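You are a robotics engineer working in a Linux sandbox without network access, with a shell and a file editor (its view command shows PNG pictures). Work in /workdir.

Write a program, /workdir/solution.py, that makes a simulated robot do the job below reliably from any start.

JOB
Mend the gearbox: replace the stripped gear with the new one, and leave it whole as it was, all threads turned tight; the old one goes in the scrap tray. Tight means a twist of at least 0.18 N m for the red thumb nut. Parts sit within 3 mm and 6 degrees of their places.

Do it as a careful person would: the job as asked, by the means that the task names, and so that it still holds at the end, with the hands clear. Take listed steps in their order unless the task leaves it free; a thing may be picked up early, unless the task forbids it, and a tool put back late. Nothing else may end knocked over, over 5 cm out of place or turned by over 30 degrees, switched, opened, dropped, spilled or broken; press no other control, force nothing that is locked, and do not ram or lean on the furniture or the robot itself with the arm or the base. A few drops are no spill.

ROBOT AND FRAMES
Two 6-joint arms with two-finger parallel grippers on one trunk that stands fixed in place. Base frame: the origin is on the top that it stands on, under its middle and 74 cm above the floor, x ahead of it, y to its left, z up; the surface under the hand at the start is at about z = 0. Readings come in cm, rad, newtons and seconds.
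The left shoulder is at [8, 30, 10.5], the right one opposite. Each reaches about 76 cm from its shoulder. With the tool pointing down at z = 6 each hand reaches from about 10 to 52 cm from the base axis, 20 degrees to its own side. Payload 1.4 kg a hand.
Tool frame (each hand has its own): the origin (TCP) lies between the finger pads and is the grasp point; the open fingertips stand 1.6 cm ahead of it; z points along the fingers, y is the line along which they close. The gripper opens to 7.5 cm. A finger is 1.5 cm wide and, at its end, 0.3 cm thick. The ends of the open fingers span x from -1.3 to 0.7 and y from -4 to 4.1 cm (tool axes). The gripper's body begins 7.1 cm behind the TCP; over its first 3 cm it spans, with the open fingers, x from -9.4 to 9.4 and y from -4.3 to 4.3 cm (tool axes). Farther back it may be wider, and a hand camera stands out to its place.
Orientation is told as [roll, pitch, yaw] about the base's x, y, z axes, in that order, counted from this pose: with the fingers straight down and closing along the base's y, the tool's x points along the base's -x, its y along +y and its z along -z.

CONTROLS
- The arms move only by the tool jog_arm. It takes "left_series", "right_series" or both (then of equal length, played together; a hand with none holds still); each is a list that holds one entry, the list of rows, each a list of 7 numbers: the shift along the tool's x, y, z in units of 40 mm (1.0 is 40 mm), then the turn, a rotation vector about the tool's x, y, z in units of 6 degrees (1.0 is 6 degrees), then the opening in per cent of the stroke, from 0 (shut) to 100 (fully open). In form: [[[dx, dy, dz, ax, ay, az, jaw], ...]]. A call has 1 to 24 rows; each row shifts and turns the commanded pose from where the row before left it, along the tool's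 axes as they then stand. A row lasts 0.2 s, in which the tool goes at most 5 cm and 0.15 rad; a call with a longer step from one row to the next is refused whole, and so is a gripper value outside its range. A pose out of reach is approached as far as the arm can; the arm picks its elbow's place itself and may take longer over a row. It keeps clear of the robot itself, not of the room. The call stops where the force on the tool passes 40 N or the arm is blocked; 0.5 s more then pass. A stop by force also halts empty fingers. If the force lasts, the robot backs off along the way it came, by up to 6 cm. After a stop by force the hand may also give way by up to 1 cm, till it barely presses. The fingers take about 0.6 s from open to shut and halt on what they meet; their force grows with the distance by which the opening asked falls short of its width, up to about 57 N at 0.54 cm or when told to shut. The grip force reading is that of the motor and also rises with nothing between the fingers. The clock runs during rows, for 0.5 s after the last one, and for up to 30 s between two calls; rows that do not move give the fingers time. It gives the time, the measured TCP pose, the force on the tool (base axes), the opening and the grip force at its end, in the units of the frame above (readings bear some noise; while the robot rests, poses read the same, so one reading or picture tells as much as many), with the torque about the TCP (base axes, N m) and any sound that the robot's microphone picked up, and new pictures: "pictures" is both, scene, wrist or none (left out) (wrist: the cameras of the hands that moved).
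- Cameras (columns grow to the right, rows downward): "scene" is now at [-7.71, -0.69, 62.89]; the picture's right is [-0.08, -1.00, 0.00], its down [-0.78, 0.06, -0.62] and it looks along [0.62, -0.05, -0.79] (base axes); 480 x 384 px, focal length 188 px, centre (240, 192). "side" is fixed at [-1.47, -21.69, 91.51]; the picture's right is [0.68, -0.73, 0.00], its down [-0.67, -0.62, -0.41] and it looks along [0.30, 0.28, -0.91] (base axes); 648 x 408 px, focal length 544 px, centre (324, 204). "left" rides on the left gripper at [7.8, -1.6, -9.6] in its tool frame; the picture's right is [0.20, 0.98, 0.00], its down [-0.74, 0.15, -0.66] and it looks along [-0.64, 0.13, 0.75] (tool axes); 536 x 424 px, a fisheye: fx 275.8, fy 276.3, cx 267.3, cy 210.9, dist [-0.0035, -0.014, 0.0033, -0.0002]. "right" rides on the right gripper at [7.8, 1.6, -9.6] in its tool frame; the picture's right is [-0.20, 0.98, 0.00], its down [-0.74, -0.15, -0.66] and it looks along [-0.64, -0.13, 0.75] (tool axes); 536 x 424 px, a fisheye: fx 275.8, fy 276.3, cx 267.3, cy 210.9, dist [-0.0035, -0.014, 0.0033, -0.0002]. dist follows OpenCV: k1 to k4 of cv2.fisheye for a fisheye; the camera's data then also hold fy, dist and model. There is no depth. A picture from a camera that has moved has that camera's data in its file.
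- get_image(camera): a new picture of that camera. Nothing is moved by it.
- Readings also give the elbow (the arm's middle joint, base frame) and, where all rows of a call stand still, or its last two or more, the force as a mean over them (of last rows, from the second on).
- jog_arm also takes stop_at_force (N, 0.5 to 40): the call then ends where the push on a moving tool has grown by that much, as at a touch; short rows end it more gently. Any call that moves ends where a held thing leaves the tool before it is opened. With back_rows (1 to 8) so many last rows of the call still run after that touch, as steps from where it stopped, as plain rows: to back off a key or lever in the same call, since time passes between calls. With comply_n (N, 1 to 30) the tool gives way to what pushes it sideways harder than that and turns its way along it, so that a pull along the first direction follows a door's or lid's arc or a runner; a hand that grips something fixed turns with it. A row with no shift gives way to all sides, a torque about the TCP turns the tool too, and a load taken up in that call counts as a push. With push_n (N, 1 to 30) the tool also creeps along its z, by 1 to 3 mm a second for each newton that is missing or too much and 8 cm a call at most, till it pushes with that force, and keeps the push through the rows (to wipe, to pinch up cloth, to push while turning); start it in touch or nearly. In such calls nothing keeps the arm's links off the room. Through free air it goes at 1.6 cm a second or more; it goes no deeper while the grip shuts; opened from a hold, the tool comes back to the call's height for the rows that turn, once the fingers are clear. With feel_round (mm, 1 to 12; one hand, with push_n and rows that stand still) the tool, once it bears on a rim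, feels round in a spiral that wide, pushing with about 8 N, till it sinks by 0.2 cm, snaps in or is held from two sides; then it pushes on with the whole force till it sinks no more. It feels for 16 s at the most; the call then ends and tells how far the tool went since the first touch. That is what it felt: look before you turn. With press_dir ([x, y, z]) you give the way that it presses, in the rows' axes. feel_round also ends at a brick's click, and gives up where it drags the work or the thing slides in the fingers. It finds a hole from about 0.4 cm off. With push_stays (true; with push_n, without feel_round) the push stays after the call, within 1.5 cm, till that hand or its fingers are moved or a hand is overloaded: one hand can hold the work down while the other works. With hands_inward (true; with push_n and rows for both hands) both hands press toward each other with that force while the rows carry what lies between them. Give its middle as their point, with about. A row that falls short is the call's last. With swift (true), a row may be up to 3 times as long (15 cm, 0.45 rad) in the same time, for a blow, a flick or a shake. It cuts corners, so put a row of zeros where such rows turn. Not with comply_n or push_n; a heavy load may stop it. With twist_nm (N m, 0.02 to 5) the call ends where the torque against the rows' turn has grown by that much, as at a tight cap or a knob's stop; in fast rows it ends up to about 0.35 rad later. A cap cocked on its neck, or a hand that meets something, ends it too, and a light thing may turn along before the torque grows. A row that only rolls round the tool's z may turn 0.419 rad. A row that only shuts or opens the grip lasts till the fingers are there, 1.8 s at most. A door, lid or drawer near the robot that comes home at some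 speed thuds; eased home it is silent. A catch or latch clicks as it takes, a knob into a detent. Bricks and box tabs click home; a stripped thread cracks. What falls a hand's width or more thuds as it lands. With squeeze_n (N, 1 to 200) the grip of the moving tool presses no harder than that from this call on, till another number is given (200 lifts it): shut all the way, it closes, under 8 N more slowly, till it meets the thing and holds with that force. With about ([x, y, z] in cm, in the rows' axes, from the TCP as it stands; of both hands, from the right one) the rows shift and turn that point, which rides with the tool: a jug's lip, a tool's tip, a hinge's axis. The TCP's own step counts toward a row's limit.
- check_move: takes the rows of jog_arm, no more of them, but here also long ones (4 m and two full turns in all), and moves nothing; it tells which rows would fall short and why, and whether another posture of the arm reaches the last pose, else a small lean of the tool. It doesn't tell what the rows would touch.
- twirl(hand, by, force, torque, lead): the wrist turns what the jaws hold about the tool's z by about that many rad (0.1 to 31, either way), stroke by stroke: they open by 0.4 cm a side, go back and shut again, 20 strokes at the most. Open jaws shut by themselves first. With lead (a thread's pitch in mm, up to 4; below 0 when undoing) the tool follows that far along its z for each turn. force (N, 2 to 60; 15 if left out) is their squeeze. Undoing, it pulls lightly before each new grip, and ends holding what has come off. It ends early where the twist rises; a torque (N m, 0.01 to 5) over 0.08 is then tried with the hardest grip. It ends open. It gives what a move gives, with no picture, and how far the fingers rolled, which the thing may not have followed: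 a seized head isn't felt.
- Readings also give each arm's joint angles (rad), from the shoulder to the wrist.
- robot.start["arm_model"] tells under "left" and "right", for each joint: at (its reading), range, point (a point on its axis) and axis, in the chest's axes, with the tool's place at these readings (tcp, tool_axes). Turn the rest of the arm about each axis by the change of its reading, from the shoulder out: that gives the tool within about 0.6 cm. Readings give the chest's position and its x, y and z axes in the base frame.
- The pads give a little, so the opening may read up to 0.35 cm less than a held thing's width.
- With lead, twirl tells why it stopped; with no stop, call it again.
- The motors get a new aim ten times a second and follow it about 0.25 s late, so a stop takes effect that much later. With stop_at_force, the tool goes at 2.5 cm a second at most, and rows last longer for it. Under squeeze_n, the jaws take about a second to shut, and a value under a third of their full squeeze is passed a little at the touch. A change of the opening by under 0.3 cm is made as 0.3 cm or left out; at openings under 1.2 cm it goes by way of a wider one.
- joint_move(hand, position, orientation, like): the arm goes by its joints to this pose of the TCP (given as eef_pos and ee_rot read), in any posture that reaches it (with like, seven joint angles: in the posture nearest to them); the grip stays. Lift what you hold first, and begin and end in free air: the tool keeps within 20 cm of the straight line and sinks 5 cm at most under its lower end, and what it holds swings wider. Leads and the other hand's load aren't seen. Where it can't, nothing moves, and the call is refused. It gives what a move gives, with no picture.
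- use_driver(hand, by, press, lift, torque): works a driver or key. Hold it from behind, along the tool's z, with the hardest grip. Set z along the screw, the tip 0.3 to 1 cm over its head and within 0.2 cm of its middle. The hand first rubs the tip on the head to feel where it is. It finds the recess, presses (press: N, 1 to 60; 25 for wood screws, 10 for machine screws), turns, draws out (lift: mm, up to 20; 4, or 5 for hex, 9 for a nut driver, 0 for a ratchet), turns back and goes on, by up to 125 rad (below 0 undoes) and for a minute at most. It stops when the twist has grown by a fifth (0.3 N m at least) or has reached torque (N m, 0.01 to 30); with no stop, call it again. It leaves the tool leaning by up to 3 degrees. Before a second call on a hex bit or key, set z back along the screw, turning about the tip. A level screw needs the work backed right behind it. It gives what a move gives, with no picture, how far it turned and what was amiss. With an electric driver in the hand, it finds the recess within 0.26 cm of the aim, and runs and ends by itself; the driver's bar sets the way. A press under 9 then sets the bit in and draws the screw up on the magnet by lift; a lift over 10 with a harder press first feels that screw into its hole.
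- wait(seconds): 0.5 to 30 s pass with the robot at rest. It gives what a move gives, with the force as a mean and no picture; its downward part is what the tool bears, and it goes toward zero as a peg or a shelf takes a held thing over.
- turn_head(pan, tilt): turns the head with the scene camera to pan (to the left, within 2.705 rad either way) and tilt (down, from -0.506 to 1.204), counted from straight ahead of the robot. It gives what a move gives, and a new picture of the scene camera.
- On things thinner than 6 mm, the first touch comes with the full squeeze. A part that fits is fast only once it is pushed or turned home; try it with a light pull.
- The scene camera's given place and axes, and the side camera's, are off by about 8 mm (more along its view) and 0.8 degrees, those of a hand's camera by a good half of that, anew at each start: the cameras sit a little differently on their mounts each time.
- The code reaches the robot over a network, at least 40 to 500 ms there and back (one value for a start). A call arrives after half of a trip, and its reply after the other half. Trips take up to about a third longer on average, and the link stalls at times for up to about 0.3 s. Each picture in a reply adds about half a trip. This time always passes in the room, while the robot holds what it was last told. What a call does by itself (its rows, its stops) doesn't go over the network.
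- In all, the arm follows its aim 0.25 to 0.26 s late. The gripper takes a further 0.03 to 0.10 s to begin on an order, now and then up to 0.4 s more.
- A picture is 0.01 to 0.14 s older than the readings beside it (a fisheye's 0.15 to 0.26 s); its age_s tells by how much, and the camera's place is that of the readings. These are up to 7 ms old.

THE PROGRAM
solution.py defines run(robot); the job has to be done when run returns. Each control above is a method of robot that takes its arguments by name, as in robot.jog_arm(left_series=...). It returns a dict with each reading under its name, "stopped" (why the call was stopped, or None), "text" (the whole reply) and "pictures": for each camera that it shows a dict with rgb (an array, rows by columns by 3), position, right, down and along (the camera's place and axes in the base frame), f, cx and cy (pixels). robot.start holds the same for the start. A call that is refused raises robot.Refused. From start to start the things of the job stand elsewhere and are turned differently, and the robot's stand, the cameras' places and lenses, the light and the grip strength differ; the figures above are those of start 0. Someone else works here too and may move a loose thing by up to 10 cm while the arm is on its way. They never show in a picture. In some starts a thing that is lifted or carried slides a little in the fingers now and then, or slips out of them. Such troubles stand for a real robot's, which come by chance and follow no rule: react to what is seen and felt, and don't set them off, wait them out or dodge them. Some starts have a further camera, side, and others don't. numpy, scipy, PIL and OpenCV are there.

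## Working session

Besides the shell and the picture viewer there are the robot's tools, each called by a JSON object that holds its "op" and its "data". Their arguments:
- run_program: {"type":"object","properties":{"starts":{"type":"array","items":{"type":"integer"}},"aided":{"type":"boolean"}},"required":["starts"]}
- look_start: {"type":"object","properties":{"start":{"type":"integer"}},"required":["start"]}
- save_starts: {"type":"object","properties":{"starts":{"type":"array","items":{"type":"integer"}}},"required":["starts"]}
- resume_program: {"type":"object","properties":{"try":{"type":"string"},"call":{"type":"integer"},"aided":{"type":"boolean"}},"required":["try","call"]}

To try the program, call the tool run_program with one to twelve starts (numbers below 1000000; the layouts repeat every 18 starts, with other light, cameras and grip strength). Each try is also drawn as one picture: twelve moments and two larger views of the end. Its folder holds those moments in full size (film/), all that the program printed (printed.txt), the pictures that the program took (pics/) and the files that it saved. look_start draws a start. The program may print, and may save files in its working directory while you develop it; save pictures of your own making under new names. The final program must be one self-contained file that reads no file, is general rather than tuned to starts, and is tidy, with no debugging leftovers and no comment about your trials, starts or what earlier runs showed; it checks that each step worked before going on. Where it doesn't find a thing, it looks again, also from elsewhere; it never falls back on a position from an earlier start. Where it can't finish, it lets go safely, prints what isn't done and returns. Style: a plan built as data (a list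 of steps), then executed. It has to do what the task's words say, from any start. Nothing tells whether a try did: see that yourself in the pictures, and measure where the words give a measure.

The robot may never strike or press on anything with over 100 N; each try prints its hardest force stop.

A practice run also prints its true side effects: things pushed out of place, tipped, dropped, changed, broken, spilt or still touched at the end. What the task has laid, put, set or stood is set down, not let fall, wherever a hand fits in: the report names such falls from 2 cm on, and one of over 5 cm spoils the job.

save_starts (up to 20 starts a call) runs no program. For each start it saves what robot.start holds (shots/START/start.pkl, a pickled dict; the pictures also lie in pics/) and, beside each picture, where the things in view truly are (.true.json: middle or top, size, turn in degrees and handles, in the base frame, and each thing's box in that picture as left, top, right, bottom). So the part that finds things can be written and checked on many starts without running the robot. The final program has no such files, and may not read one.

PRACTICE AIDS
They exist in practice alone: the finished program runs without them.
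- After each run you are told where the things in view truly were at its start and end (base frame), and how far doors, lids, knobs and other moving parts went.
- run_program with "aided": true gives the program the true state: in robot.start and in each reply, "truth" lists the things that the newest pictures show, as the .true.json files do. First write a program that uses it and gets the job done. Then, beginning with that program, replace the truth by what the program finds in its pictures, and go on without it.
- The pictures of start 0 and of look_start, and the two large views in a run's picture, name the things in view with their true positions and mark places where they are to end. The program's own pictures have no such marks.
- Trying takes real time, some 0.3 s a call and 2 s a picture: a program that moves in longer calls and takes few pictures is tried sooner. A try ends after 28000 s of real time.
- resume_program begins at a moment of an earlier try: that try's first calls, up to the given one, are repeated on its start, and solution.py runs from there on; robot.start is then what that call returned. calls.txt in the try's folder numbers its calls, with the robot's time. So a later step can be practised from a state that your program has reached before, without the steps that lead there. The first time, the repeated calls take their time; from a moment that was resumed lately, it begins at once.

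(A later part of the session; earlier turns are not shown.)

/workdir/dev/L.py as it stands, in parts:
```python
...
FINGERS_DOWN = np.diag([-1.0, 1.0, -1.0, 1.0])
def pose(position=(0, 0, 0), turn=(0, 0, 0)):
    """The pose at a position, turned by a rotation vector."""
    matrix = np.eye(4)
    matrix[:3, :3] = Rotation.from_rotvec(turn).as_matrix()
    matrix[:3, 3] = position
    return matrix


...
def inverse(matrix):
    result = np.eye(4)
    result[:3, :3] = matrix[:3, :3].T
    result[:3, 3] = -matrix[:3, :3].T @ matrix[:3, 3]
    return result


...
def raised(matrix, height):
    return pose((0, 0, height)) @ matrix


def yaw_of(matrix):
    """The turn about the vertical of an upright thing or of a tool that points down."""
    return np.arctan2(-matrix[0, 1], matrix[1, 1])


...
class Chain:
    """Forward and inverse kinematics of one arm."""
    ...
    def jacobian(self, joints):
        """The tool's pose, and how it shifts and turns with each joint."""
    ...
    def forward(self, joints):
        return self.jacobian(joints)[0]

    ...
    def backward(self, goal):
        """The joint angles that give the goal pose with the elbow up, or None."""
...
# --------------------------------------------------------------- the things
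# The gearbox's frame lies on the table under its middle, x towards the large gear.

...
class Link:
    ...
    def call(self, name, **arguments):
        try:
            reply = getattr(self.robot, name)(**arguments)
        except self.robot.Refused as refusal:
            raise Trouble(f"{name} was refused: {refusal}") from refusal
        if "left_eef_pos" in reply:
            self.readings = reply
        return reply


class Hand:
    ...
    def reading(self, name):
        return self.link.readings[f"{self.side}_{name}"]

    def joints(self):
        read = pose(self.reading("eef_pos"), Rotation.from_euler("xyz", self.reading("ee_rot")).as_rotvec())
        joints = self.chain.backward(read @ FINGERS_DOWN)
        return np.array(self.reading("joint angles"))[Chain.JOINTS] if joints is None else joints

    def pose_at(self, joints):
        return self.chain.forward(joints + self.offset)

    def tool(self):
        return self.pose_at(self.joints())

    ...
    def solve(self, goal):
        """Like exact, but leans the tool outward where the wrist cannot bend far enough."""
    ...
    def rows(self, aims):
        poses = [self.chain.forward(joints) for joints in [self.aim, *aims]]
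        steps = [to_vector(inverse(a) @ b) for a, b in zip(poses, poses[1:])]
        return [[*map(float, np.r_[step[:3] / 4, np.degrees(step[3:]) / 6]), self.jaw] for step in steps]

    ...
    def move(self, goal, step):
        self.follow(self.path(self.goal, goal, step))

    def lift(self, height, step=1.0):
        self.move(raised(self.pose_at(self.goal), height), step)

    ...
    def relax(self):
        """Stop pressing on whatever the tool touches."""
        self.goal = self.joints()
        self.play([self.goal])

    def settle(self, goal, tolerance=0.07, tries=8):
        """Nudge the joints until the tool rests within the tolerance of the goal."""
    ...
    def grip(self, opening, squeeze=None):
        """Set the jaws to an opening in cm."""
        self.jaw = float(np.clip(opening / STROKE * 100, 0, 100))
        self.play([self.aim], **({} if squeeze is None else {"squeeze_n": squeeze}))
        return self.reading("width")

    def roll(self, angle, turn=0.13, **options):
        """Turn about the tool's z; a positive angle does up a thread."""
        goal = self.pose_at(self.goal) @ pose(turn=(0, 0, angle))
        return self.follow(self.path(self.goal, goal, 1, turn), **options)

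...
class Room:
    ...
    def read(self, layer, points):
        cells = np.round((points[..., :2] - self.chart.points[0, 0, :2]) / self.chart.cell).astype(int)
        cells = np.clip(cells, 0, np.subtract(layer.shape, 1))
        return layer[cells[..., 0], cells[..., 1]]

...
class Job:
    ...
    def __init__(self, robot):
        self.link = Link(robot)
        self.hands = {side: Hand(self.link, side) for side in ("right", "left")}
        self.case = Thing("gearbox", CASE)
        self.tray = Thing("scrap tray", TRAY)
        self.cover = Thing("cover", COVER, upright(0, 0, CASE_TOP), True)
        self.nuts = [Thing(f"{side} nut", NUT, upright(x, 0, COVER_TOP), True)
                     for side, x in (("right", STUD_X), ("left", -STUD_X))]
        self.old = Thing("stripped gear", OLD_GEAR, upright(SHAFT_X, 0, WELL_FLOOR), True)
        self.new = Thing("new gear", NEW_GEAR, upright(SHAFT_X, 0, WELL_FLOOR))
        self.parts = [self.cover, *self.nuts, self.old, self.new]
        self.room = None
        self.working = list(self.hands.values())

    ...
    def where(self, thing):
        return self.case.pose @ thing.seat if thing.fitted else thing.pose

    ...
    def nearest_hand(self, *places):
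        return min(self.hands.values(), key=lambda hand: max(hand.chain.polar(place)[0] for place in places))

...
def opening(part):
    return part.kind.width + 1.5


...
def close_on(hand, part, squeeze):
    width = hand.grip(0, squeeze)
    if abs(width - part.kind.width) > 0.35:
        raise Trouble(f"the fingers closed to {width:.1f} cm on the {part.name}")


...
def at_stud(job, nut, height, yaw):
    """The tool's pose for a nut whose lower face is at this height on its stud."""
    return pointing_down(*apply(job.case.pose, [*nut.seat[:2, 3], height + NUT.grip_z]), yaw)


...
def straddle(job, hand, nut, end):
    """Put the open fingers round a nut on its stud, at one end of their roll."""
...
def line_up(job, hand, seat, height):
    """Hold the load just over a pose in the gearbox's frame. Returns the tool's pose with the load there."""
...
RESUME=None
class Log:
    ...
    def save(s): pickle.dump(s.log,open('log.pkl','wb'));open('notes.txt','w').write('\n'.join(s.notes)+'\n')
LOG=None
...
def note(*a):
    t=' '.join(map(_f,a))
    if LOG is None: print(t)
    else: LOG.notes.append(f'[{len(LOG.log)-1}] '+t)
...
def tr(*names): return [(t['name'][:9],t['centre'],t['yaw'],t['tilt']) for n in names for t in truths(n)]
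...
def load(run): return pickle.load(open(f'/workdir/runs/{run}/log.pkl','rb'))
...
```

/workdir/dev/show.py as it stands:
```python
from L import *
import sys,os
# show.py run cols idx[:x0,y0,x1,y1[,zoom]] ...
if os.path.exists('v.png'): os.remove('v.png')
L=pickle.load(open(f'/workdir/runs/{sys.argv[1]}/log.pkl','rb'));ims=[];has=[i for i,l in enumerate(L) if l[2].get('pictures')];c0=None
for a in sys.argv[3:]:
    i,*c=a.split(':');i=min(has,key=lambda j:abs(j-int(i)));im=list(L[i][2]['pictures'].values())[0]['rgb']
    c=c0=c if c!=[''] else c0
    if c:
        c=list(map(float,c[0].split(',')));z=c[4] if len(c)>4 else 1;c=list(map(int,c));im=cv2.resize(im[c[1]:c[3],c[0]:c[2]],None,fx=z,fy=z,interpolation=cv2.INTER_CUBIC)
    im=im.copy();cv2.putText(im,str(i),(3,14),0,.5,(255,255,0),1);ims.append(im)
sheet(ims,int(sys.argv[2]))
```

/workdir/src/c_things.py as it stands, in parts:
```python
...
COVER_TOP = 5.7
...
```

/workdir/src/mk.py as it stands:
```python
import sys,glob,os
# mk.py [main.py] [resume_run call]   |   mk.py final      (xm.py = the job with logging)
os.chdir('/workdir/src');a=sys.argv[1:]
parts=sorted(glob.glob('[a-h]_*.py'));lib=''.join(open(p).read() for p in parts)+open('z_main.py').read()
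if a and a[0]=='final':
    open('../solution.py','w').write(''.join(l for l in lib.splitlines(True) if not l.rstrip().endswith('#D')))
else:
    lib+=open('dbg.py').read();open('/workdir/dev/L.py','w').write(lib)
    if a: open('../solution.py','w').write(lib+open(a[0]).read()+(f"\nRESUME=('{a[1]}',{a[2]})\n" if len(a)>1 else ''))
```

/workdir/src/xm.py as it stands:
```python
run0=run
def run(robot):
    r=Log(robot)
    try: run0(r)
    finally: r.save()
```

```bash
cd /workdir/dev; cat > t9.py <<'E'
from L import *
import sys,re,glob
def T(L,i,n):
    t=[t for t in L[i][2].get('truth') or [] if n in t['name'] and 'centre' in t];return t[0] if t else None
what=sys.argv[2]
for d in sorted(glob.glob(f'/workdir/runs/{sys.argv[1]}_start*')):
    run=d.split('/')[-1];L=load(run);on=False;out=[];lastp=-9
    for l in open(d+'/notes.txt'):
        i=int(l[1:l.index(']')])
        if '==' in l: on=what in l
        if not on: continue
        if 'line up' in l: lu=i;m=float(l.split()[3])
        if 'press' in l and lu>lastp:
            lastp=i
            def off(i):
                g=T(L,i,what.split()[-1] if 'cover' in what else 'new gear');s,b=T(L,i,'small gear'),T(L,i,'large gear')
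                s,b=np.array(s['centre'][:2]),np.array(b['centre'][:2]);c=s+(b-s)*((4.8-(0 if 'cover' in what else 1.16))/8.48);return np.array(g['centre'][:2])-c
            side=[k for k in L[i][1] if 'series' in k][0][:-7]
            dp=np.array(L[i][2][side+'_eef_pos'][:2])-L[lu][2][side+'_eef_pos'][:2] if side+'_eef_pos' in L[lu][2] else np.array(L[i][2][side+'_eef_pos'][:2])-L[lu-1][2][side+'_eef_pos'][:2]
            out.append(f"m{m:.2f} lu{off(lu).round(1)} pr{off(i).round(1)} h{l.split()[2]}".replace(' 0.',' .').replace('-0.','-.').replace('[0.','[.').replace('  ',' '))
    print(run[4:],' | '.join(out[:7]))
E
python3 t9.py 014 "fit the new gear"; python3 t9.py 014 "fit the cover"
```

```text
start0 m0.21 lu[-. -.2] pr[-.1 -.5] h2.19 | m0.48 lu[ .3 -.5] pr[ .3 -.6] h2.16 | m0.43 lu[ .2 -.6] pr[ .3 -.8] h2.13 | m0.51 lu[ .2 -.4] pr[ .2 -.4] h2.21 | m0.49 lu[ .4 -.5] pr[ .4 -.8] h2.11 | m0.39 lu[ .2 -.4] pr[ .2 -.5] h2.19 | m0.27 lu[ .4 -.1] pr[ .3 -.5] h2.16
start1 m0.07 lu[.1 . ] pr[.1 .1] h2.34 | m0.02 lu[.2 . ] pr[.1 . ] h2.38 | m0.08 lu[ .1 -.2] pr[ .1 -.2] h2.34
start10 m0.03 lu[ .1 -.1] pr[. .] h-.00
start16 
start17 m0.05 lu[.2 .1] pr[.3 .3] h2.27 | m0.10 lu[.2 .2] pr[.2 .3] h2.28 | m0.06 lu[.2 .1] pr[.3 .3] h2.32 | m0.09 lu[-.  .2] pr[.1 .2] h2.35 | m0.02 lu[.2 .3] pr[.2 .3] h2.31 | m0.07 lu[.1 .1] pr[.2 .2] h2.32 | m0.04 lu[.2 .2] pr[ .1 -. ] h-.02
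start2 m0.07 lu[ .1 -. ] pr[.4 .2] h2.26 | m0.18 lu[ .3 -. ] pr[.4 .2] h2.25 | m0.08 lu[ .2 -.1] pr[.4 .1] h2.23 | m0.32 lu[.5 .3] pr[.5 .4] h2.29 | m0.06 lu[.3 .1] pr[.6 .4] h2.28 | m0.06 lu[-. -.] pr[.3 .4] h2.26 | m0.07 lu[ .1 -. ] pr[.5 .5] h2.25
start4 m0.03 lu[ .1 -.1] pr[ . -.] h0.07
start5 m0.08 lu[ .1 -.1] pr[. .] h-.01
start6 m0.08 lu[.1 . ] pr[.2 .2] h2.39 | m0.05 lu[.2 .1] pr[.3 .2] h2.42 | m0.07 lu[-. -.1] pr[.1 .1] h2.42
start7 m0.02 lu[ .1 -. ] pr[ . -.] h0.04
start8 m0.12 lu[. .1] pr[-.1 . ] h0.11
start9 m0.08 lu[ .1 -.1] pr[ .1 -.1] h2.32
start0 m0.02 lu[-.1 . ] pr[-.1 .1] h-.05
start1 m0.05 lu[-.  .1] pr[-.1 .1] h-.04
start10 m0.04 lu[-. .] pr[-. -.1] h-.10
start16 
start17 m0.07 lu[.1 . ] pr[.2 .1] h0.02
start2 m0.27 lu[-.1 -.2] pr[.2 .2] h1.10 | m0.10 lu[ . -.1] pr[.4 .4] h1.07 | m0.07 lu[-.1 -.1] pr[.2 .3] h1.01 | m0.54 lu[.4 .6] pr[.4 .5] h1.03 | m0.10 lu[ .2 -.1] pr[.6 .5] h1.01 | m0.15 lu[. .1] pr[.1 .1] h-.03 | m0.51 lu[ .2 -.2] pr[ .4 -.1] h0.32
start4 m0.05 lu[. .] pr[. .1] h0.01
start5 m0.13 lu[-.2 .1] pr[-.1 .2] h-.06
start6 m0.05 lu[-.1 .1] pr[. .1] h-.05
start7 m0.08 lu[ .1 -.1] pr[ .1 -.1] h-.06
start8 m0.05 lu[ .1 -. ] pr[-. -.] h-.09
start9 m0.04 lu[-.1 -. ] pr[-.1 -. ] h-.08
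```

```bash
cd /workdir; cat > src/x5.py <<'E'
def press_home(job, hand, seat, clearance, wiggle):
    part = hand.load
    for x, y in ((0, 0), (0.25, 0), (-0.25, 0), (0, 0.25), (0, -0.25), (0.3, 0.3)):
        home = line_up(job, hand, pose((x, y, 0)) @ seat, clearance + 0.3)
        t0=hand.link.readings['time_s'];p0=hand.tool()[:3,3];g0=tr('new gear')
        reply=hand.link.call("jog_arm", **{f"{hand.side}_series": [hand.rows([hand.aim]*2)]}, push_n=10, feel_round=5)
        note('FEEL',x,y,reply['time_s']-t0,hand.tool()[:3,3]-p0,'h',hand.tool()[2, 3] - home[2, 3],hand.reading('force'),g0,tr('new gear','case'),reply['stopped'])
        if x==y==0: note([l for l in reply['text'].split('\n') if not l.startswith(('left','right','chest','head'))])
        hand.aim=hand.goal=hand.joints()
        hand.move(raised(home, clearance + 1), 0.4)
        note('after',hand.tool()[:3,3]-hand.pose_at(hand.goal)[:3,3])
        hand.link.call('joint_move',hand=hand.side,position=list(map(float,hand.reading('eef_pos'))),orientation=list(map(float,hand.reading('ee_rot'))))
    raise SystemExit
run0=run
def run(robot):
    r=Log(robot)
    try: run0(r)
    except SystemExit: pass
    finally: r.save()
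E
python3 - <<'E'
s=open('/workdir/src/x5.py').read()
s=s.replace("        hand.link.call('joint_move'","        hand.aim=hand.goal=hand.joints()\n        hand.link.call('joint_move'")
open('/workdir/src/x5.py','w').write(s)
E
python3 src/mk.py x5.py 014_start2 357
```

```text
(no output)
```

{"op": "resume_program", "data": {"try": "014_start2", "call": 357, "aided": true}}

```text
start 2: the program ran to its end; ended at 1039 s after 72 calls; force stops 0; side effects: gear idler is still touched; picture: runs/015_start2/film.png
truly, at the start (base frame, cm): gearbox case middle [25.5, -2.4, 3.2], turned -102.0 degrees; small gear middle [26.5, 2.3, 3.9], turned -102.0 degrees; large gear middle [24.7, -6.0, 3.9], turned -102.0 degrees; new gear middle [25.5, -29.0, 1.6], turned -82.0 degrees; gearbox cover middle [25.5, -2.4, 6.4], turned -102.0 degrees; red thumb nut middle [27.3, 5.8, 6.4], turned -102.0 degrees; red thumb nut middle [23.6, -10.6, 6.4], turned -102.0 degrees; stripped gear middle [25.8, -1.3, 3.9], turned -94.0 degrees; scrap tray top [28.5, 22.1, 0.4], turned -55.0 degrees; blue spares tray middle [29.5, -35.0, 0.5], turned -90.0 degrees; scrap tray middle [28.5, 22.1, 1.6], turned -55.0 degrees; green plug middle [26.0, 43.2, 0.7], turned 180.0 degrees; gearbox leaflet middle [55.2, -12.7, 13.3], turned -82.0 degrees; blue plug middle [20.7, 43.4, 0.7], turned -180.0 degrees; shirt basket middle [34.0, -63.2, 4.0], turned 180.0 degrees; teal club t-shirt middle [33.1, -64.2, 3.9], its own corners (two of the hem, then the upper outer ends) [[41.2, -64.7, 0.6], [33.6, -66.5, 0.5], [31.5, -54.4, 0.5], [39.2, -71.5, 0.7]], the middle of its top edge [23.9, -58.9, 0.6], 17% lying open
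truly, at the end (base frame, cm): gearbox case middle [25.4, -2.4, 3.2], turned -103.0 degrees; small gear middle [26.4, 2.3, 3.9], turned -102.0 degrees; large gear middle [24.6, -6.0, 3.9], turned -103.0 degrees; new gear middle [25.8, -1.4, 6.3], turned -66.0 degrees; gearbox cover middle [11.7, -5.9, 1.2], turned -104.0 degrees; red thumb nut middle [17.3, 16.2, 0.7], turned 113.0 degrees; red thumb nut middle [34.8, -24.1, 1.1], turned -164.0 degrees; stripped gear middle [28.3, 22.1, 1.6], turned -123.0 degrees; scrap tray top [28.5, 22.1, 0.4], turned -55.0 degrees; scrap tray middle [28.5, 22.1, 1.6], turned -55.0 degrees; green plug middle [26.0, 43.2, 0.7], turned 180.0 degrees; blue plug middle [20.7, 43.4, 0.7], turned -180.0 degrees; gearbox leaflet middle [55.2, -12.7, 13.3], turned -82.0 degrees; blue spares tray middle [29.5, -34.7, 0.5], turned -89.0 degrees
```

```bash
cd /workdir; awk -F'[][]' '$2>357' runs/015_start2/notes.txt | grep -vE "watch|fit gearbox" | cut -c1-420
```

```text
[358] FEEL 0 0 27.90 [-0.01 0.40 -0.52] h 2.33 [0.70 -2.60 8.10] [[new gear [25.70 -1.30 6.70] -62.00 1]] [[new gear [25.70 -1.30 6.70] -62.00 1] [gearbox c [25.40 -2.40 3.20] -103.00 0]] None
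[358] [time_s: 854.4 the right tool went since the first touch: [-0.06, 0.1, 0.0]]
[359] after [0.02 0.38 -1.00]
[365] line up 0.00 e[0.55 -0.21 0.13] tilt1 e[0.65 -0.18 -0.02] y0
[366] FEEL 0.25 0 18.70 [0.05 0.49 -0.20] h 2.33 [0.00 -1.10 6.60] [[new gear [25.70 -1.50 6.40] -63.00 1]] [[new gear [25.70 -1.50 6.40] -63.00 1] [gearbox c [25.40 -2.40 3.20] -103.00 0]] None
[367] after [0.17 0.41 -1.00]
[373] line up 0.09 e[0.55 -0.16 0.16] tilt1 e[0.59 -0.14 -0.04] y0
[379] line up 0.01 e[0.52 -0.16 0.16] tilt1 e[0.60 -0.12 -0.04] y0
[380] FEEL -0.25 0 19.10 [0.03 0.42 -0.18] h 2.39 [1.20 -2.10 8.00] [[new gear [25.80 -1.00 6.40] -63.00 1]] [[new gear [25.80 -1.00 6.40] -63.00 1] [gearbox c [25.40 -2.40 3.20] -103.00 0]] None
[381] after [0.02 0.41 -0.95]
[393] line up 0.13 e[0.61 -0.17 0.14] tilt2 e[0.64 -0.14 -0.02] y0
[404] line up 0.10 e[0.65 -0.22 0.16] tilt2 e[0.71 -0.17 -0.03] y0
[405] FEEL 0 0.25 19.00 [-0.00 0.39 -0.32] h 2.35 [-0.20 -0.80 6.70] [[new gear [26.00 -1.20 6.50] -64.00 2]] [[new gear [26.00 -1.20 6.50] -64.00 2] [gearbox c [25.40 -2.40 3.20] -103.00 0]] None
[406] after [-0.11 0.37 -0.96]
[412] line up 0.19 e[0.55 -0.11 0.14] tilt1 e[0.58 -0.09 -0.05] y0
[415] line up 0.06 e[0.55 -0.11 0.15] tilt1 e[0.58 -0.10 -0.03] y0
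[416] FEEL 0 -0.25 18.90 [0.12 0.50 -0.23] h 2.33 [-0.10 -1.90 7.20] [[new gear [25.50 -1.20 6.40] -65.00 1]] [[new gear [25.50 -1.20 6.40] -65.00 1] [gearbox c [25.40 -2.40 3.20] -103.00 0]] None
[417] after [0.01 0.49 -0.96]
[426] line up 0.07 e[0.54 -0.18 0.11] tilt1 e[0.59 -0.18 -0.04] y0
[427] FEEL 0.30 0.30 18.80 [-0.17 0.14 -0.23] h 2.30 [-0.60 -2.60 6.40] [[new gear [25.90 -1.60 6.40] -65.00 1]] [[new gear [25.90 -1.60 6.40] -65.00 1] [gearbox c [25.40 -2.40 3.20] -103.00 0]] None
[428] after [-0.12 0.20 -1.03]
```

```bash
cd /workdir/dev; python3 - <<'E'
from L import *
L=load('015_start2')
for i in (357,358,365,366,379,380,404,405,415,416,426,427):
    T={t['name']:t for t in L[i][2]['truth'] if 'centre' in t}
    o=L[i][2] if 'right_eef_pos' in L[i][2] else L[i-1][2]
    print(i,[(T[n]['centre'],T[n]['tilt']) for n in ('new gear','small gear','large gear') if n in T],o['right_eef_pos'],re.findall(r'first touch: (.*)',L[i][2]['text']))
L=load('014_start2')
print([t['centre'] for t in L[-1][2]['truth'] if 'new' in t['name']])
E
python3 show.py 014_start2 3 300:150,40,400,260,2.5 313: 357:
```

```text
357 [([25.7, -1.3, 6.7], 1), ([26.4, 2.3, 3.9], 0), ([24.6, -6.0, 3.9], 0)] [25.79, -1.63, 8.43] []
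358 [([25.8, -1.0, 6.3], 2), ([26.4, 2.3, 3.9], 0), ([24.6, -6.0, 3.9], 0)] [25.78, -1.24, 7.9] ['[-0.06, 0.1, 0.0]']
365 [([25.7, -1.5, 6.4], 1), ([26.4, 2.3, 3.9], 0), ([24.6, -6.0, 3.9], 0)] [25.74, -1.8, 8.11] []
366 [([25.9, -1.1, 6.3], 3), ([26.4, 2.3, 3.9], 0), ([24.6, -6.0, 3.9], 0)] [25.79, -1.32, 7.89] ['[-0.08, 0.12, 0.01]']
379 [([25.8, -1.0, 6.4], 1), ([26.4, 2.3, 3.9], 0), ([24.6, -6.0, 3.9], 0)] [25.82, -1.26, 8.14] []
380 [([25.9, -0.6, 6.3], 4), ([26.4, 2.3, 3.9], 0), ([24.6, -6.0, 3.9], 0)] [25.85, -0.85, 7.94] ['[-0.09, 0.05, 0.03]']
404 [([26.0, -1.2, 6.5], 2), ([26.4, 2.3, 3.9], 0), ([24.6, -6.0, 3.9], 0)] [26.12, -1.52, 8.24] []
405 [([26.1, -0.7, 6.3], 5), ([26.4, 2.3, 3.9], 0), ([24.6, -6.0, 3.9], 0)] [26.12, -1.13, 7.92] ['[-0.09, 0.17, 0.04]']
415 [([25.5, -1.2, 6.4], 1), ([26.4, 2.3, 3.9], 0), ([24.6, -6.0, 3.9], 0)] [25.51, -1.41, 8.15] []
416 [([25.8, -0.7, 6.3], 4), ([26.4, 2.3, 3.9], 0), ([24.6, -6.0, 3.9], 0)] [25.63, -0.92, 7.89] ['[-0.08, 0.09, 0.01]']
426 [([25.9, -1.6, 6.4], 1), ([26.4, 2.3, 3.9], 0), ([24.6, -6.0, 3.9], 0)] [25.91, -1.85, 8.11] []
427 [([25.8, -1.5, 6.3], 3), ([26.4, 2.3, 3.9], 0), ([24.6, -6.0, 3.9], 0)] [25.74, -1.71, 7.87] ['[-0.05, 0.11, -0.01]']
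[[25.7, -1.3, 3.9]]
```

View /workdir/dev/v.png

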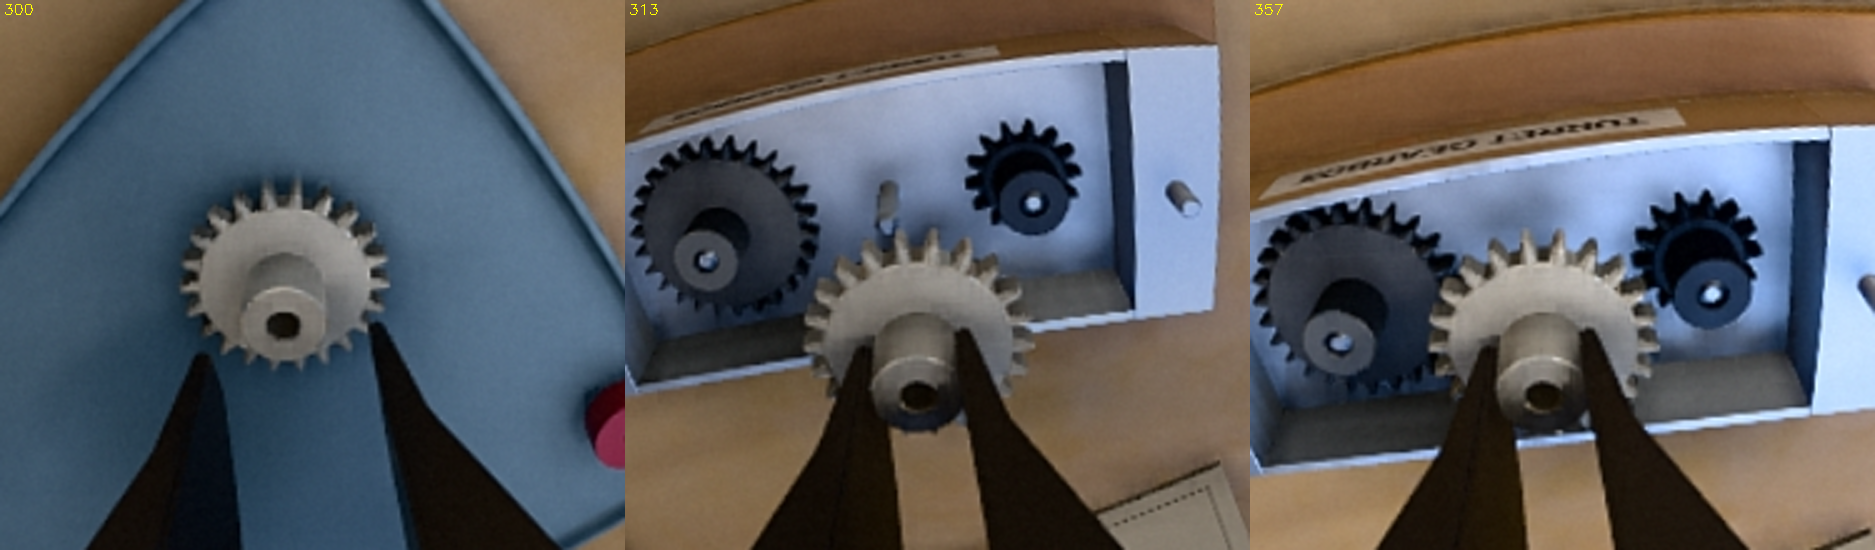

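```bash
cd /workdir/dev; cat > t10.py <<'E'
from L import *
import sys,glob
for d in sorted(glob.glob(f'/workdir/runs/{sys.argv[1]}_start*')):
    L=load(d.split('/')[-1])
    for side in ('right','left'):
        ch=Chain(L[0][2],side);R=[l[2] for l in L if 'lag' in l[2] and l[2]['lag']['side']==side and not l[2]['stopped']]
        lag=np.array([r['lag']['lag'] for r in R]);way=np.array([r['lag']['way'] for r in R])
        tau=np.array([ch.jacobian(r['lag']['q'])[1].T@np.r_[np.array(r[side+'_force'])/100,r[side+'_ft_torque']] for r in R])
        kp=[];
        for j in range(6):
            A=np.c_[lag[:,j],np.ones(len(lag))];c=np.linalg.lstsq(A,tau[:,j],rcond=None)[0];kp.append(c[0])
        free=np.array([r['lag']['jaw']>0 for r in R])
        up=[np.median(lag[free&(way[:,j]>0),j]) for j in range(6)];dn=[np.median(lag[free&(way[:,j]<0),j]) for j in range(6)]
        sd=[1.48*np.median(np.abs(lag[free&(way[:,j]!=0),j]-np.where(way[:,j]>0,up[j],dn[j])[free&(way[:,j]!=0)])) for j in range(6)]
        f=lambda a,k=1e3:' '.join(f'{k*x:3.0f}' for x in a)
        print(d.split('start')[-1],side[0],'kp',f(kp,1),'| fr',f((np.array(up)-dn)/2),'| mid',f((np.array(up)+dn)/2),'| sd',f(sd))
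E
python3 t10.py 014
```

```text
0 r kp -13 -66 -64 -10 -10  -2 | fr   5   6   7   5   1   5 | mid   5   4  -3  -4  -0   7 | sd   9  10   9   6   2   6
0 l kp -15 -25 -46  -3  -8   0 | fr   4   9   8   7   3  10 | mid   2   1   3  -7  -3   2 | sd   3   4   5   6   4   5
1 r kp -18 -71 -52 -10 -11  -1 | fr   5   8   6   6   2  11 | mid  -4   0  -2   2  -0  -3 | sd   6   5   8   5   4   5
1 l kp   5  -1 -26  -0  -3  -2 | fr   4  10   8   5   3   6 | mid   3  -0   3  -3   1  -3 | sd   4   6   7   6   2   6
10 r kp   4 -16 -34   1  -4  -2 | fr   5  11   7   5   2   7 | mid  -4   2  -5   2  -4  -1 | sd   3   6   9   8   4   4
10 l kp -14  -2 -36   9  -6   1 | fr   5  12  10   7   0  10 | mid   2  -1   1  -4   1   5 | sd   2   4   5   4   2   5
16 r kp  -7 -13 -39 -11  -0  -0 | fr   4   4   5   7   2   7 | mid  -3   2   0  -5  -1  -7 | sd   4   5   6   8   5   9
16 l kp  -5   4  18 -14  -1  -0 | fr  15  -1 -10   3   5  -4 | mid -12 -14  22  -2   1 -11 | sd   3   4   8   8   4   3
17 r kp -10 -68 -57 -12 -10  -1 | fr   3  11   7   5   2   2 | mid  -0  -2   5  -5   1   6 | sd   3   7   6   5   2   8
17 l kp  -7  -4 -29  -2 -11   0 | fr   3  12  10   6   1   8 | mid   0  -5   0   2   1  -2 | sd   2   5   5   3   1   3
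2 r kp -16 -71 -39  -9 -11  -1 | fr   5  11   9   5   3   7 | mid   2  -2   3  -2   2  10 | sd   4   8  11   7   3   7
2 l kp  -7   2 -26  10  -9   2 | fr   7  13  13   7   1   6 | mid  -3   3  -8   2  -3  -5 | sd   5   3   5   3   5   7
4 r kp -23 -20 -47  -6  -6  -0 | fr   5  11  10   8   1   9 | mid  -3  -4   1  -1  -1  -2 | sd   3   3   3   3   2   4
4 l kp -18  -9 -38   8  -4   1 | fr   3  12   9   8   1   5 | mid  -4  -3  -0  -0  -1  -5 | sd   4   4   5   5   3   5
5 r kp  -1 -17 -40   5  -8  -1 | fr  -0   9   8   9   4   3 | mid  17  -0  -1   0   5  18 | sd  14   6   8   3   5  14
5 l kp -23  -4 -33  14  -8   1 | fr   3  12  10   7   2   9 | mid  -0   1  -3  -2   1   1 | sd   2   4   7   5   4   4
6 r kp  -9 -59 -46 -12  -2  -3 | fr   1   9  10   7   2   4 | mid  -1  -2   9 -12  -2  -4 | sd   7   5  13   9   2   7
6 l kp -12  -5 -32   6  -2   0 | fr   4  11   7   9   2   5 | mid  -1  -5  10  -8   2  -2 | sd   3   3   9  12   3   5
7 r kp -12 -22 -40  -0  -9   0 | fr   3   9  11   7   1   9 | mid   2   0   3  -7   1   2 | sd   3   4   8   4   3   4
7 l kp -18  -0 -37   8  -8  -0 | fr   3  11   7   7   2   3 | mid  -1  -3   5  -8   1  -4 | sd   3   3   6   5   2   7
8 r kp -17  -7 -34   4  -1  -0 | fr   3  13   9   7   1   5 | mid   1  -3  -0  -0  -0   3 | sd   2   4   5   4   2   5
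8 l kp  -5  -4 -32   6  -6   0 | fr   5  13   9   4   2   5 | mid  -5   2  -8   4  -2 -12 | sd   6   7   7   5   4   6
9 r kp  -3 -45 -48 -10  -9   0 | fr   4   9  10   4   2   7 | mid  -1   3  -5   1  -1  -2 | sd   5   5   4   3   3   7
9 l kp  -2  -7 -24   2  -6   0 | fr   6  12   9   5   0   9 | mid   0   2  -5   3  -1   7 | sd   4   5  10   8   6   8
```

```bash
cd /workdir/dev; cat > t11.py <<'E'
from L import *
import sys,glob
FR=np.array([4,11,9,7,2,7])*1e-3
D=[]
for d in sorted(glob.glob(f'/workdir/runs/{sys.argv[1]}_start*')):
    L=load(d.split('/')[-1])
    for side in ('right','left'):
        ch=Chain(L[0][2],side);seq=[]
        for i,(n,k,o) in enumerate(L):
            if side+'_series' in k and n=='jog_arm':
                if o['stopped']: seq.append(None)
                elif 'lag' in o:
                    g=o['lag'];contact=g['jaw']==0 and (g['load'] is None or abs(o[side+'_force'][2])>5)
                    if not contact:
                        q=backq=ch.backward(pose(o[side+'_eef_pos'],Rotation.from_euler('xyz',o[side+'_ee_rot']).as_rotvec())@FINGERS_DOWN)
                        if q is not None: seq.append((q,ch.forward(q+g['lag']),g['way'],g['load'],i,np.r_[o[side+'_force'],o[side+'_ft_torque']]))
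        D.append((d,side,ch,seq))
pickle.dump(D,open('/tmp/D.pkl','wb'))
def sim(g,first=.8):
    R=[]
    for d,side,ch,seq in D:
        E=np.eye(4);gain=first
        for s in seq:
            if s is None: E=np.eye(4);gain=first;continue
            q,A,way,ld,i,W=s;J=ch.jacobian(q)[1];dv=(E@A)[:3,3]-ch.forward(q)[:3,3];dr=Rotation.from_matrix((E@A)[:3,:3]@ch.forward(q)[:3,:3].T).as_rotvec()
            lag=np.linalg.solve(J,np.r_[dv,dr]);r=np.where(way!=0,lag-way*FR,lag-np.clip(lag,-FR,FR))
            R.append(np.r_[np.where(way!=0,r,np.nan),(J@r)[:3]/10,ld=='cover',gain>g+.01])
            if g: E=ch.forward(q+lag-gain*r)@inverse(A)
            gain=g+(gain-g)*.4
    return np.array(R)
np.set_printoptions(precision=1,suppress=True)
for g in (0,.2,.35,.5,.7):
    R=sim(g);m=(R[:,9]==0)&(R[:,10]==0);print(g,m.sum(),np.sqrt(np.nanmean(R[m,:9]**2,0))*[1e3,1e3,1e3,1e3,1e3,1e3,100,100,100],'cover',np.nanmean(R[R[:,9]==1,:6],0)*1e3)
E
python3 t11.py 014
```

```text
0 1469 [ 9.4  9.3 12.1  9.2  4.5 11.4  2.1  2.1  2.3] cover [ 1.9 -6.7  5.6 -2.1  1.2  0.8]
0.2 1469 [3.7 5.2 5.5 5.1 3.3 4.4 1.  0.9 1.5] cover [ 0.2 -4.6 -0.1  2.1  0.5  0.1]
0.35 1469 [3.3 5.1 5.3 5.2 3.3 4.2 0.9 0.9 1.5] cover [ 0.1 -3.5 -0.4  1.9  0.4  0.2]
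0.5 1518 [3.2 5.2 5.4 5.3 3.3 4.2 0.9 0.9 1.5] cover [ 0.1 -3.  -0.4  1.6  0.2  0.1]
0.7 1570 [3.3 5.5 5.8 5.5 3.4 4.4 0.9 0.9 1.6] cover [ 0.2 -2.5 -0.5  1.4 -0.1 -0. ]
```

```bash
cd /workdir; grep -n "== tighten" runs/014_start9/notes.txt; cat > src/x6.py <<'E'
tighten0=tighten
def tighten(job, nut):
    if len(LOG.log)<RESUME[1]: return tighten0(job,nut)
    hand = job.nearest_hand(job.where(nut))
    (low, high), height = straddle(job, hand, nut, 1)
    for press in (0,1.0):
        start = at_stud(job, nut, COVER_TOP, min(high, (low + high) / 2 + 0.8))
        hand.move(start, 0.5)
        hand.settle(start, 0.08, 3)
        close_on(hand, nut, 200)
        if press: hand.lift(-press)
        y0=yaw_of(hand.tool());g0=yaw_of(hand.pose_at(hand.goal))
        for k in range(16 if not press else 26):
            hand.roll(0.05,0.035)
            R=LOG.log[-1][2];T=[t for t in R['truth'] if 'centre' in t and ('nut' in t['name'] or 'case' in t['name'])]
            note('TW',g0-yaw_of(hand.pose_at(hand.goal)),y0-yaw_of(hand.tool()),(hand.aim-hand.joints())*1e3,hand.reading('ft_torque')[2],hand.reading('force'),[t['yaw'] for t in T])
        hand.grip(opening(nut));hand.relax()
    raise SystemExit
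PLAN=[s._replace(action=tighten) if s.action is tighten0 else s for s in PLAN]
run0=run
def run(robot):
    r=Log(robot)
    try: run0(r)
    except SystemExit: pass
    finally: r.save()
E
c=$(grep "== tighten the left" runs/014_start9/notes.txt | sed 's/\[\([0-9]*\).*/\1/'); python3 src/mk.py x6.py 014_start9 $c; echo $c
```

```text
158:[535] == tighten the right nut
212:[697] == tighten the left nut
697
```

{"op": "resume_program", "data": {"try": "014_start9", "call": 697, "aided": true}}

```text
start 9: the program ran to its end; ended at 1592 s after 66 calls; force stops 0; side effects: none; picture: runs/016_start9/film.png
truly, at the start (base frame, cm): gearbox case middle [19.2, -4.1, 3.2], turned -111.0 degrees; small gear middle [20.9, 0.4, 3.9], turned -111.0 degrees; large gear middle [17.9, -7.6, 3.9], turned -111.0 degrees; new gear middle [25.8, -27.3, 1.6], turned -81.0 degrees; gearbox cover middle [19.2, -4.1, 6.4], turned -111.0 degrees; red thumb nut middle [22.2, 3.8, 6.4], turned -111.0 degrees; red thumb nut middle [16.2, -11.9, 6.4], turned -111.0 degrees; stripped gear middle [19.7, -3.0, 3.9], turned -103.0 degrees; scrap tray top [29.2, 16.9, 0.4], turned -90.0 degrees; blue spares tray middle [29.9, -33.2, 0.5], turned -89.0 degrees; scrap tray middle [29.2, 16.9, 1.6], turned -90.0 degrees; green plug middle [26.0, 43.2, 0.7], turned 180.0 degrees; blue plug middle [20.7, 43.4, 0.7], turned -180.0 degrees; yellow plug middle [15.5, 43.2, 0.7], turned 180.0 degrees; gearbox leaflet middle [57.2, 0.3, 13.3], turned -93.0 degrees; shirt basket middle [34.0, -63.2, 4.0], turned 180.0 degrees
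truly, at the end (base frame, cm): gearbox case middle [18.8, -4.0, 3.2], turned -113.0 degrees; small gear middle [20.6, 0.4, 3.9], turned -118.0 degrees; large gear middle [17.4, -7.5, 3.9], turned -114.0 degrees; new gear middle [19.2, -3.0, 3.9], turned -50.0 degrees; gearbox cover middle [18.7, -4.1, 6.3], turned -113.0 degrees; red thumb nut middle [22.0, 3.7, 6.4], turned -139.0 degrees; red thumb nut middle [15.5, -11.8, 6.4], turned -8.0 degrees; stripped gear middle [29.4, 17.2, 1.6], turned -143.0 degrees; scrap tray top [29.2, 16.9, 0.4], turned -90.0 degrees; blue spares tray middle [29.9, -33.2, 0.5], turned -89.0 degrees; scrap tray middle [29.2, 16.9, 1.6], turned -90.0 degrees; gearbox leaflet middle [57.2, 0.3, 13.3], turned -93.0 degrees; teal club t-shirt middle [33.1, -64.2, 3.9], its own corners (two of the hem, then the upper outer ends) [[41.2, -64.7, 0.6], [33.6, -66.5, 0.5], [31.5, -54.4, 0.5], [39.2, -71.5, 0.7]], the middle of its top edge [23.9, -58.9, 0.6], 17% lying open; shirt basket middle [34.0, -63.2, 4.0], turned 180.0 degrees; blue plug middle [20.7, 43.4, 0.7], turned -180.0 degrees; green plug middle [26.0, 43.2, 0.7], turned 180.0 degrees
lift the cover off - the right hand was stopped in row 10 (right hand): the held thing left the tool; the commanded pose is now the measured one
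lift the cover off - the right hand was stopped in row 10 (right hand): the held thing left the tool; the commanded pose is now the measured one
screw the left nut on - the left nut is not where it was
```

```bash
cd /workdir; awk -F'[][]' '$2>697' runs/016_start9/notes.txt | grep -E "TW|SOUND|STOP" | sed -E 's/\.[0-9]+ /  /4g; s/\.00\]/]/; s/  +/ /g' | cut -c1-130
```

```text
[715] TW 0.05 0.04 [5.07 4 -4 -3 -7 -31.86] 0 [-1 2 -0.30] [-113 -95 -8]
[716] TW 0.10 0.08 [6.40 3 -2 -3 -6 -37.60] 0 [0 -1 1.60] [-113 -98 -8]
[717] TW 0.15 0.12 [8.16 4 -3 -2 -4 -41.92] 0 [-0 0 0.30] [-113 -100 -8]
[718] TW 0.20 0.17 [7.80 4 -3 -4 -6 -43.26] 0 [-0 2 0.20] [-113 -102 -8]
[719] TW 0.25 0.22 [8.37 2 -0 -7 -6 -47.69] 0 [-0 0 0] [-113 -104 -8.00]
[720] TW 0.30 0.27 [7.86 4 -3 -3 -6 -44.33] 0 [-0 1 -0.10] [-113 -105 -8]
[721] TW 0.35 0.32 [8.70 3 -1 -5 -6 -47.49] 0 [-1 1 -0.30] [-113 -105 -8]
[722] TW 0.40 0.36 [9.70 5 -3 -1 -6 -49.60] 0 [0 -0 -0.70] [-113 -107 -8]
[723] TW 0.45 0.41 [10.87 4 -3 -2 -5 -57.45] 0 [0 2 0.30] [-113 -108 -8]
[724] TW 0.50 0.46 [9.50 5 -3 -2 -7 -55.82] 0 [-0 2 -0.20] [-113 -110 -8]
[725] TW 0.55 0.50 [11.08 5 -2 -1 -6 -64.29] 0 [0 0 0.20] [-113 -112 -8]
[726] TW 0.60 0.55 [10.71 4 -1 -3 -7 -64.64] 0 [0 2 -0.10] [-113 -115 -8]
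[727] TW 0.65 0.59 [12.07 2 0 -3 -5 -67.30] 0 [1 1 1.60] [-113 -117 -8]
[728] TW 0.70 0.64 [11.65 4 -0 -2 -7 -71.72] 0 [0 0 0.90] [-113 -120 -8]
[729] TW 0.75 0.68 [13.38 3 1 -3 -5 -76.99] 0 [0 -0 0.20] [-113 -122 -8]
[730] TW 0.80 0.73 [13.13 2 1 -5 -6 -80.22] 0 [0 2 0.30] [-113 -124 -8]
[736] TW 0.05 0.02 [1.09 21 12 -41 -5 -52] 0 [-0 2 3.50] [-113 -124 -8.00]
[737] TW 0.10 0.07 [5.07 21 11 -32 0 -51.15] 0 [-2 1 1.40] [-113 -124 -8]
[738] TW 0.15 0.12 [8.02 25 7 -21 2 -47.40] 0 [-0 0 2.50] [-113 -124 -8]
[739] TW 0.20 0.16 [9.73 23 9 -23 1 -57.66] 0 [-0 1 4.30] [-113 -125 -8]
[740] TW 0.25 0.19 [11.34 24 8 -22 2 -68.08] 0 [1 0 3.60] [-113 -125 -8]
[741] TW 0.30 0.23 [11.15 25 8 -21 -0 -81.29] 0 [0 -0 4.40] [-113 -125 -8]
[742] TW 0.35 0.28 [12.84 18 16 -29 1 -84.52] 0 [0 -0 4.20] [-113 -127 -8]
[743] TW 0.40 0.32 [12.93 20 14 -26 0 -88.48] 0 [-0 0 2.30] [-113 -129 -8]
[744] TW 0.45 0.37 [13.59 23 11 -23 0 -93.85] 0 [-0 -0 4.80] [-113 -131 -8]
[745] TW 0.50 0.41 [14.57 23 11 -22 1 -95.90] 0 [-1 0 3.30] [-113 -133 -8]
[746] TW 0.55 0.47 [11.88 20 15 -25 -1 -88.53] 0 [-0 1 3.70] [-113 -133 -8]
[747] TW 0.60 0.52 [12.98 20 14 -24 1 -86.46] 0 [-0 0 2.80] [-113 -134 -8]
[748] TW 0.65 0.58 [11.06 21 12 -22 -0 -79.37] 0 [1 0 3.80] [-113 -135 -8]
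[749] TW 0.70 0.64 [10.68 21 11 -23 -0 -69.72] 0 [-2 2 2.30] [-113 -135 -8]
[750] TW 0.75 0.70 [9.06 16 17 -28 -1 -60.30] 0 [-1 0 3.30] [-113 -135 -8]
[751] TW 0.80 0.76 [7.82 19 14 -25 -1 -54.54] 0 [0 0 2.90] [-113 -135 -8]
[752] TW 0.85 0.82 [8.45 18 15 -24 1 -43.88] 0 [-0 0 3.70] [-113 -136 -8]
[753] TW 0.90 0.86 [7.63 16 17 -24 -2 -56.69] 0 [0 0 2.70] [-113 -136 -8]
[754] TW 0.95 0.90 [10.60 12 23 -26 0 -61.69] 0 [0 2 1.90] [-113 -136 -8]
[755] TW 1.00 0.93 [11.24 8 28 -26 -2 -80.03] 0 [-0 0 3.70] [-113 -136 -8]
[756] TW 1.05 0.97 [10.89 3 35 -26 -5 -89.37] 0 [1 -0 3.70] [-113 -137 -8]
[757] TW 1.10 1.02 [11.96 6 27 -18 -3 -93.25] 0 [0 0 2.40] [-113 -137 -8]
[758] TW 1.15 1.07 [12.16 4 29 -20 -3 -94.02] 0 [0 0 4.40] [-113 -138 -8]
[759] TW 1.20 1.12 [12.10 2 30 -24 -1 -88.03] 0 [-0 0 2.80] [-113 -138 -8]
[760] TW 1.25 1.18 [10.52 3 30 -27 -2 -82.58] 0 [0 1 3] [-113 -139 -8.00]
[761] TW 1.30 1.24 [9.19 0 35 -32 -1 -72.85] 0 [1 1 3.10] [-113 -139 -8]
```

```bash
cd /workdir/dev; python3 - <<'E'
from L import *
L=load('016_start9')
print([(i,L[i][2]['left_ft_torque'][2]) for i in range(710,716) if 'left_ft_torque' in L[i][2]])
print(' '.join(f"{L[i][2]['left_ft_torque'][2]:.2f}" for i in range(715,731)))
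print(' '.join(f"{L[i][2]['left_ft_torque'][2]:.2f}" for i in range(731,762)))
print([L[i][2]['left_grasp_force'] for i in (715,730,740,761)],[L[i][2]['left_width'] for i in (715,730,740,750,761)])
E
grep -hE "twist" ../runs/014_start{0,4,5,6,7,9,10}/notes.txt | awk '$3<0.7' | cut -c1-24 | tr '\n' ';'; grep -h SOUND ../runs/01[3-6]*/notes.txt | cut -d' ' -f3- | sort | uniq -c
```

```text
[(710, 0.0), (711, -0.04), (712, 0.04), (713, -0.02), (714, 0.02), (715, 0.12)]
0.12 0.12 0.30 0.20 0.21 0.26 0.19 0.23 0.39 0.36 0.38 0.41 0.49 0.44 0.52 0.58
0.02 0.02 0.01 -0.03 -0.02 0.34 0.24 0.24 0.32 0.35 0.54 0.52 0.59 0.59 0.63 0.62 0.58 0.57 0.50 0.39 0.32 0.22 0.26 0.29 0.57 0.61 0.65 0.71 0.54 0.49 0.46
[56.8, 56.7, 57.3, 56.8] [2.47, 2.42, 2.42, 2.47, 2.47]
[989] twist 0.28 -0.01 T;[993] twist 0.03 0.03 Tr;[1159] twist 0.19 -0.04 ;[1166] twist 0.02 -0.04 ;[501] twist 0.02 0.06 Tr;[698] twist 0.21 -0.03 T;[704] twist 0.04 -0.01 T;[919] twist 0.23 0.01 Tr;[925] twist 0.01 -0.01 T;[1063] twist 0.25 0.03 T;[1070] twist 0.02 -0.08 ;[543] twist 0.02 -0.05 T;[682] twist 0.32 0.00 Tr;[689] twist 0.01 -0.02 T;[504] twist 0.31 -0.06 T;[510] twist 0.02 0.01 Tr;[752] twist 0.69 0.00 Tr;[759] twist 0.01 0.05 Tr;[551] twist 0.33 0.04 Tr;[558] twist 0.01 -0.01 T;[712] twist 0.23 -0.04 T;[719] twist 0.01 0.00 Tr;[629] twist 0.07 -0.01 T;[771] twist 0.23 -0.01 T;[778] twist 0.01 -0.07 T;
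```

```bash
cd /workdir; awk '/== find the stripped/{f=1} f' runs/014_start16/notes.txt | head -9 | cut -c1-150; grep -E "offset" runs/014_start*/notes.txt | sed 's/runs.014_start//; s/.notes.txt:\[[0-9]*\]//' | cut -c1-100; cd dev; python3 show.py 014_start16 2 235 245
```

```text
[255] == find the stripped gear
[257] choose left [13.45 -7.73 9.05] -94.32 2.54 -0.25
[260] fit gearbox 78 0.35 [13.71 -7.28 0.38 -0.32 0.09 -94.07] e[1.31 0.42 0.38] y-0
[260] fit gearbox 229 0.53 [12.78 -7.55 0.05 0.37 -0.36 -93.97] e[0.38 0.15 0.05] y0
[260] fit gearbox 230 0.53 [12.78 -7.55 0.05 0.37 -0.37 -93.97] e[0.38 0.15 0.05] y0
[260] fit gearbox 183 0.08 [12.97 -4.98 0.05 0.65 -0.40 -93.95] e[0.57 2.72 0.05] y0
[260] fit gearbox 77 0.16 [12.51 -16.52 1.72 -11.30 -12.61 -90.55] e[0.11 -8.82 1.72] y3
[260] fit gearbox 50 0.14 [18.77 -1.55 -0.52 3.88 -8.94 175.26] e[6.37 6.15 -0.52] y89
[260] fit gearbox 64 0.24 [23.98 -6.19 0.11 -14.58 5.76 -94.61] e[11.58 1.51 0.11] y-2
0 left offset [0.30 -0.40 1.10 -0.60 0.80 0.80] [0.27 0.31 0.01] 0.92
0 right offset [0.20 -0.30 1.00 -0.50 1.10 0.90] [-0.16 -0.86 -0.01] 0.92
1 left offset [-0.10 -0.40 1.40 -0.00 0.30 2.20] [-0.91 1.15 0.04] 1.36
1 right offset [0.60 -0.40 0.90 -0.60 1.80 1.50] [0.29 -0.77 -0.02] 1.04
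10 left offset [0.20 -0.20 0.80 -0.80 1.90 -0.80] [0.89 -0.85 -0.02] 1.55
10 right offset [0.40 -0.20 0.40 1.50 1.70 2.70] [-0.39 -0.85 -0.04] 0.69
16 left offset [0.30 0.00 1.10 -1.70 0.80 0.80] [0.26 0.12 0.01] 1.38
16 right offset [0.10 -0.70 0.80 -2.30 0.70 1.70] [0.15 0.93 -0.03] 1.19
17 left offset [0.50 0.70 -0.60 1.60 0.20 -3.50] [0.67 1.02 -0.07] 3.51
17 right offset [0.60 -0.90 1.00 -1.10 3.60 -0.90] [1.43 0.50 0.02] 1.20
2 left offset [-0.30 -0.30 0.40 -3.30 -0.30 -1.90] [0.80 -1.54 -0.02] 1.42
2 right offset [0.30 -0.30 0.30 -1.40 1.90 -0.30] [0.95 0.49 0.01] 0.77
4 left offset [0.10 0.30 -0.20 -3.10 0.20 -0.80] [1.11 -1.42 -0.02] 1.03
4 right offset [0.30 -0.30 0.80 -1.40 0.20 4.50] [-0.06 0.11 -0.07] 0.99
5 left offset [-0.20 -0.20 0.90 0.40 -0.00 -2.40] [-0.01 -0.04 -0.03] 1.33
5 right offset [0.00 0.10 0.70 0.30 0.50 1.70] [-0.65 -0.58 -0.03] 0.91
6 left offset [0.50 -0.10 1.30 -0.20 1.40 0.50] [0.43 0.43 0.00] 1.06
6 right offset [-0.40 -0.90 0.40 -2.60 -1.60 -1.00] [0.08 1.42 0.02] 1.28
7 left offset [0.30 -0.10 0.60 1.20 1.00 -2.50] [0.02 1.57 -0.05] 1.62
7 right offset [0.60 -0.50 1.10 1.20 3.00 0.70] [0.09 -1.56 -0.00] 0.88
8 left offset [1.10 -0.40 1.60 2.50 3.90 1.50] [-0.57 2.56 0.01] 1.65
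8 right offset [-0.00 -0.10 0.40 -0.00 0.50 0.60] [-0.00 0.12 -0.01] 1.34
9 left offset [0.90 -0.30 0.90 -1.80 2.40 1.40] [1.17 -0.02 0.01] 1.16
9 right offset [0.20 -0.50 1.00 -0.80 0.70 1.90] [-0.12 -0.40 -0.03] 0.78
```

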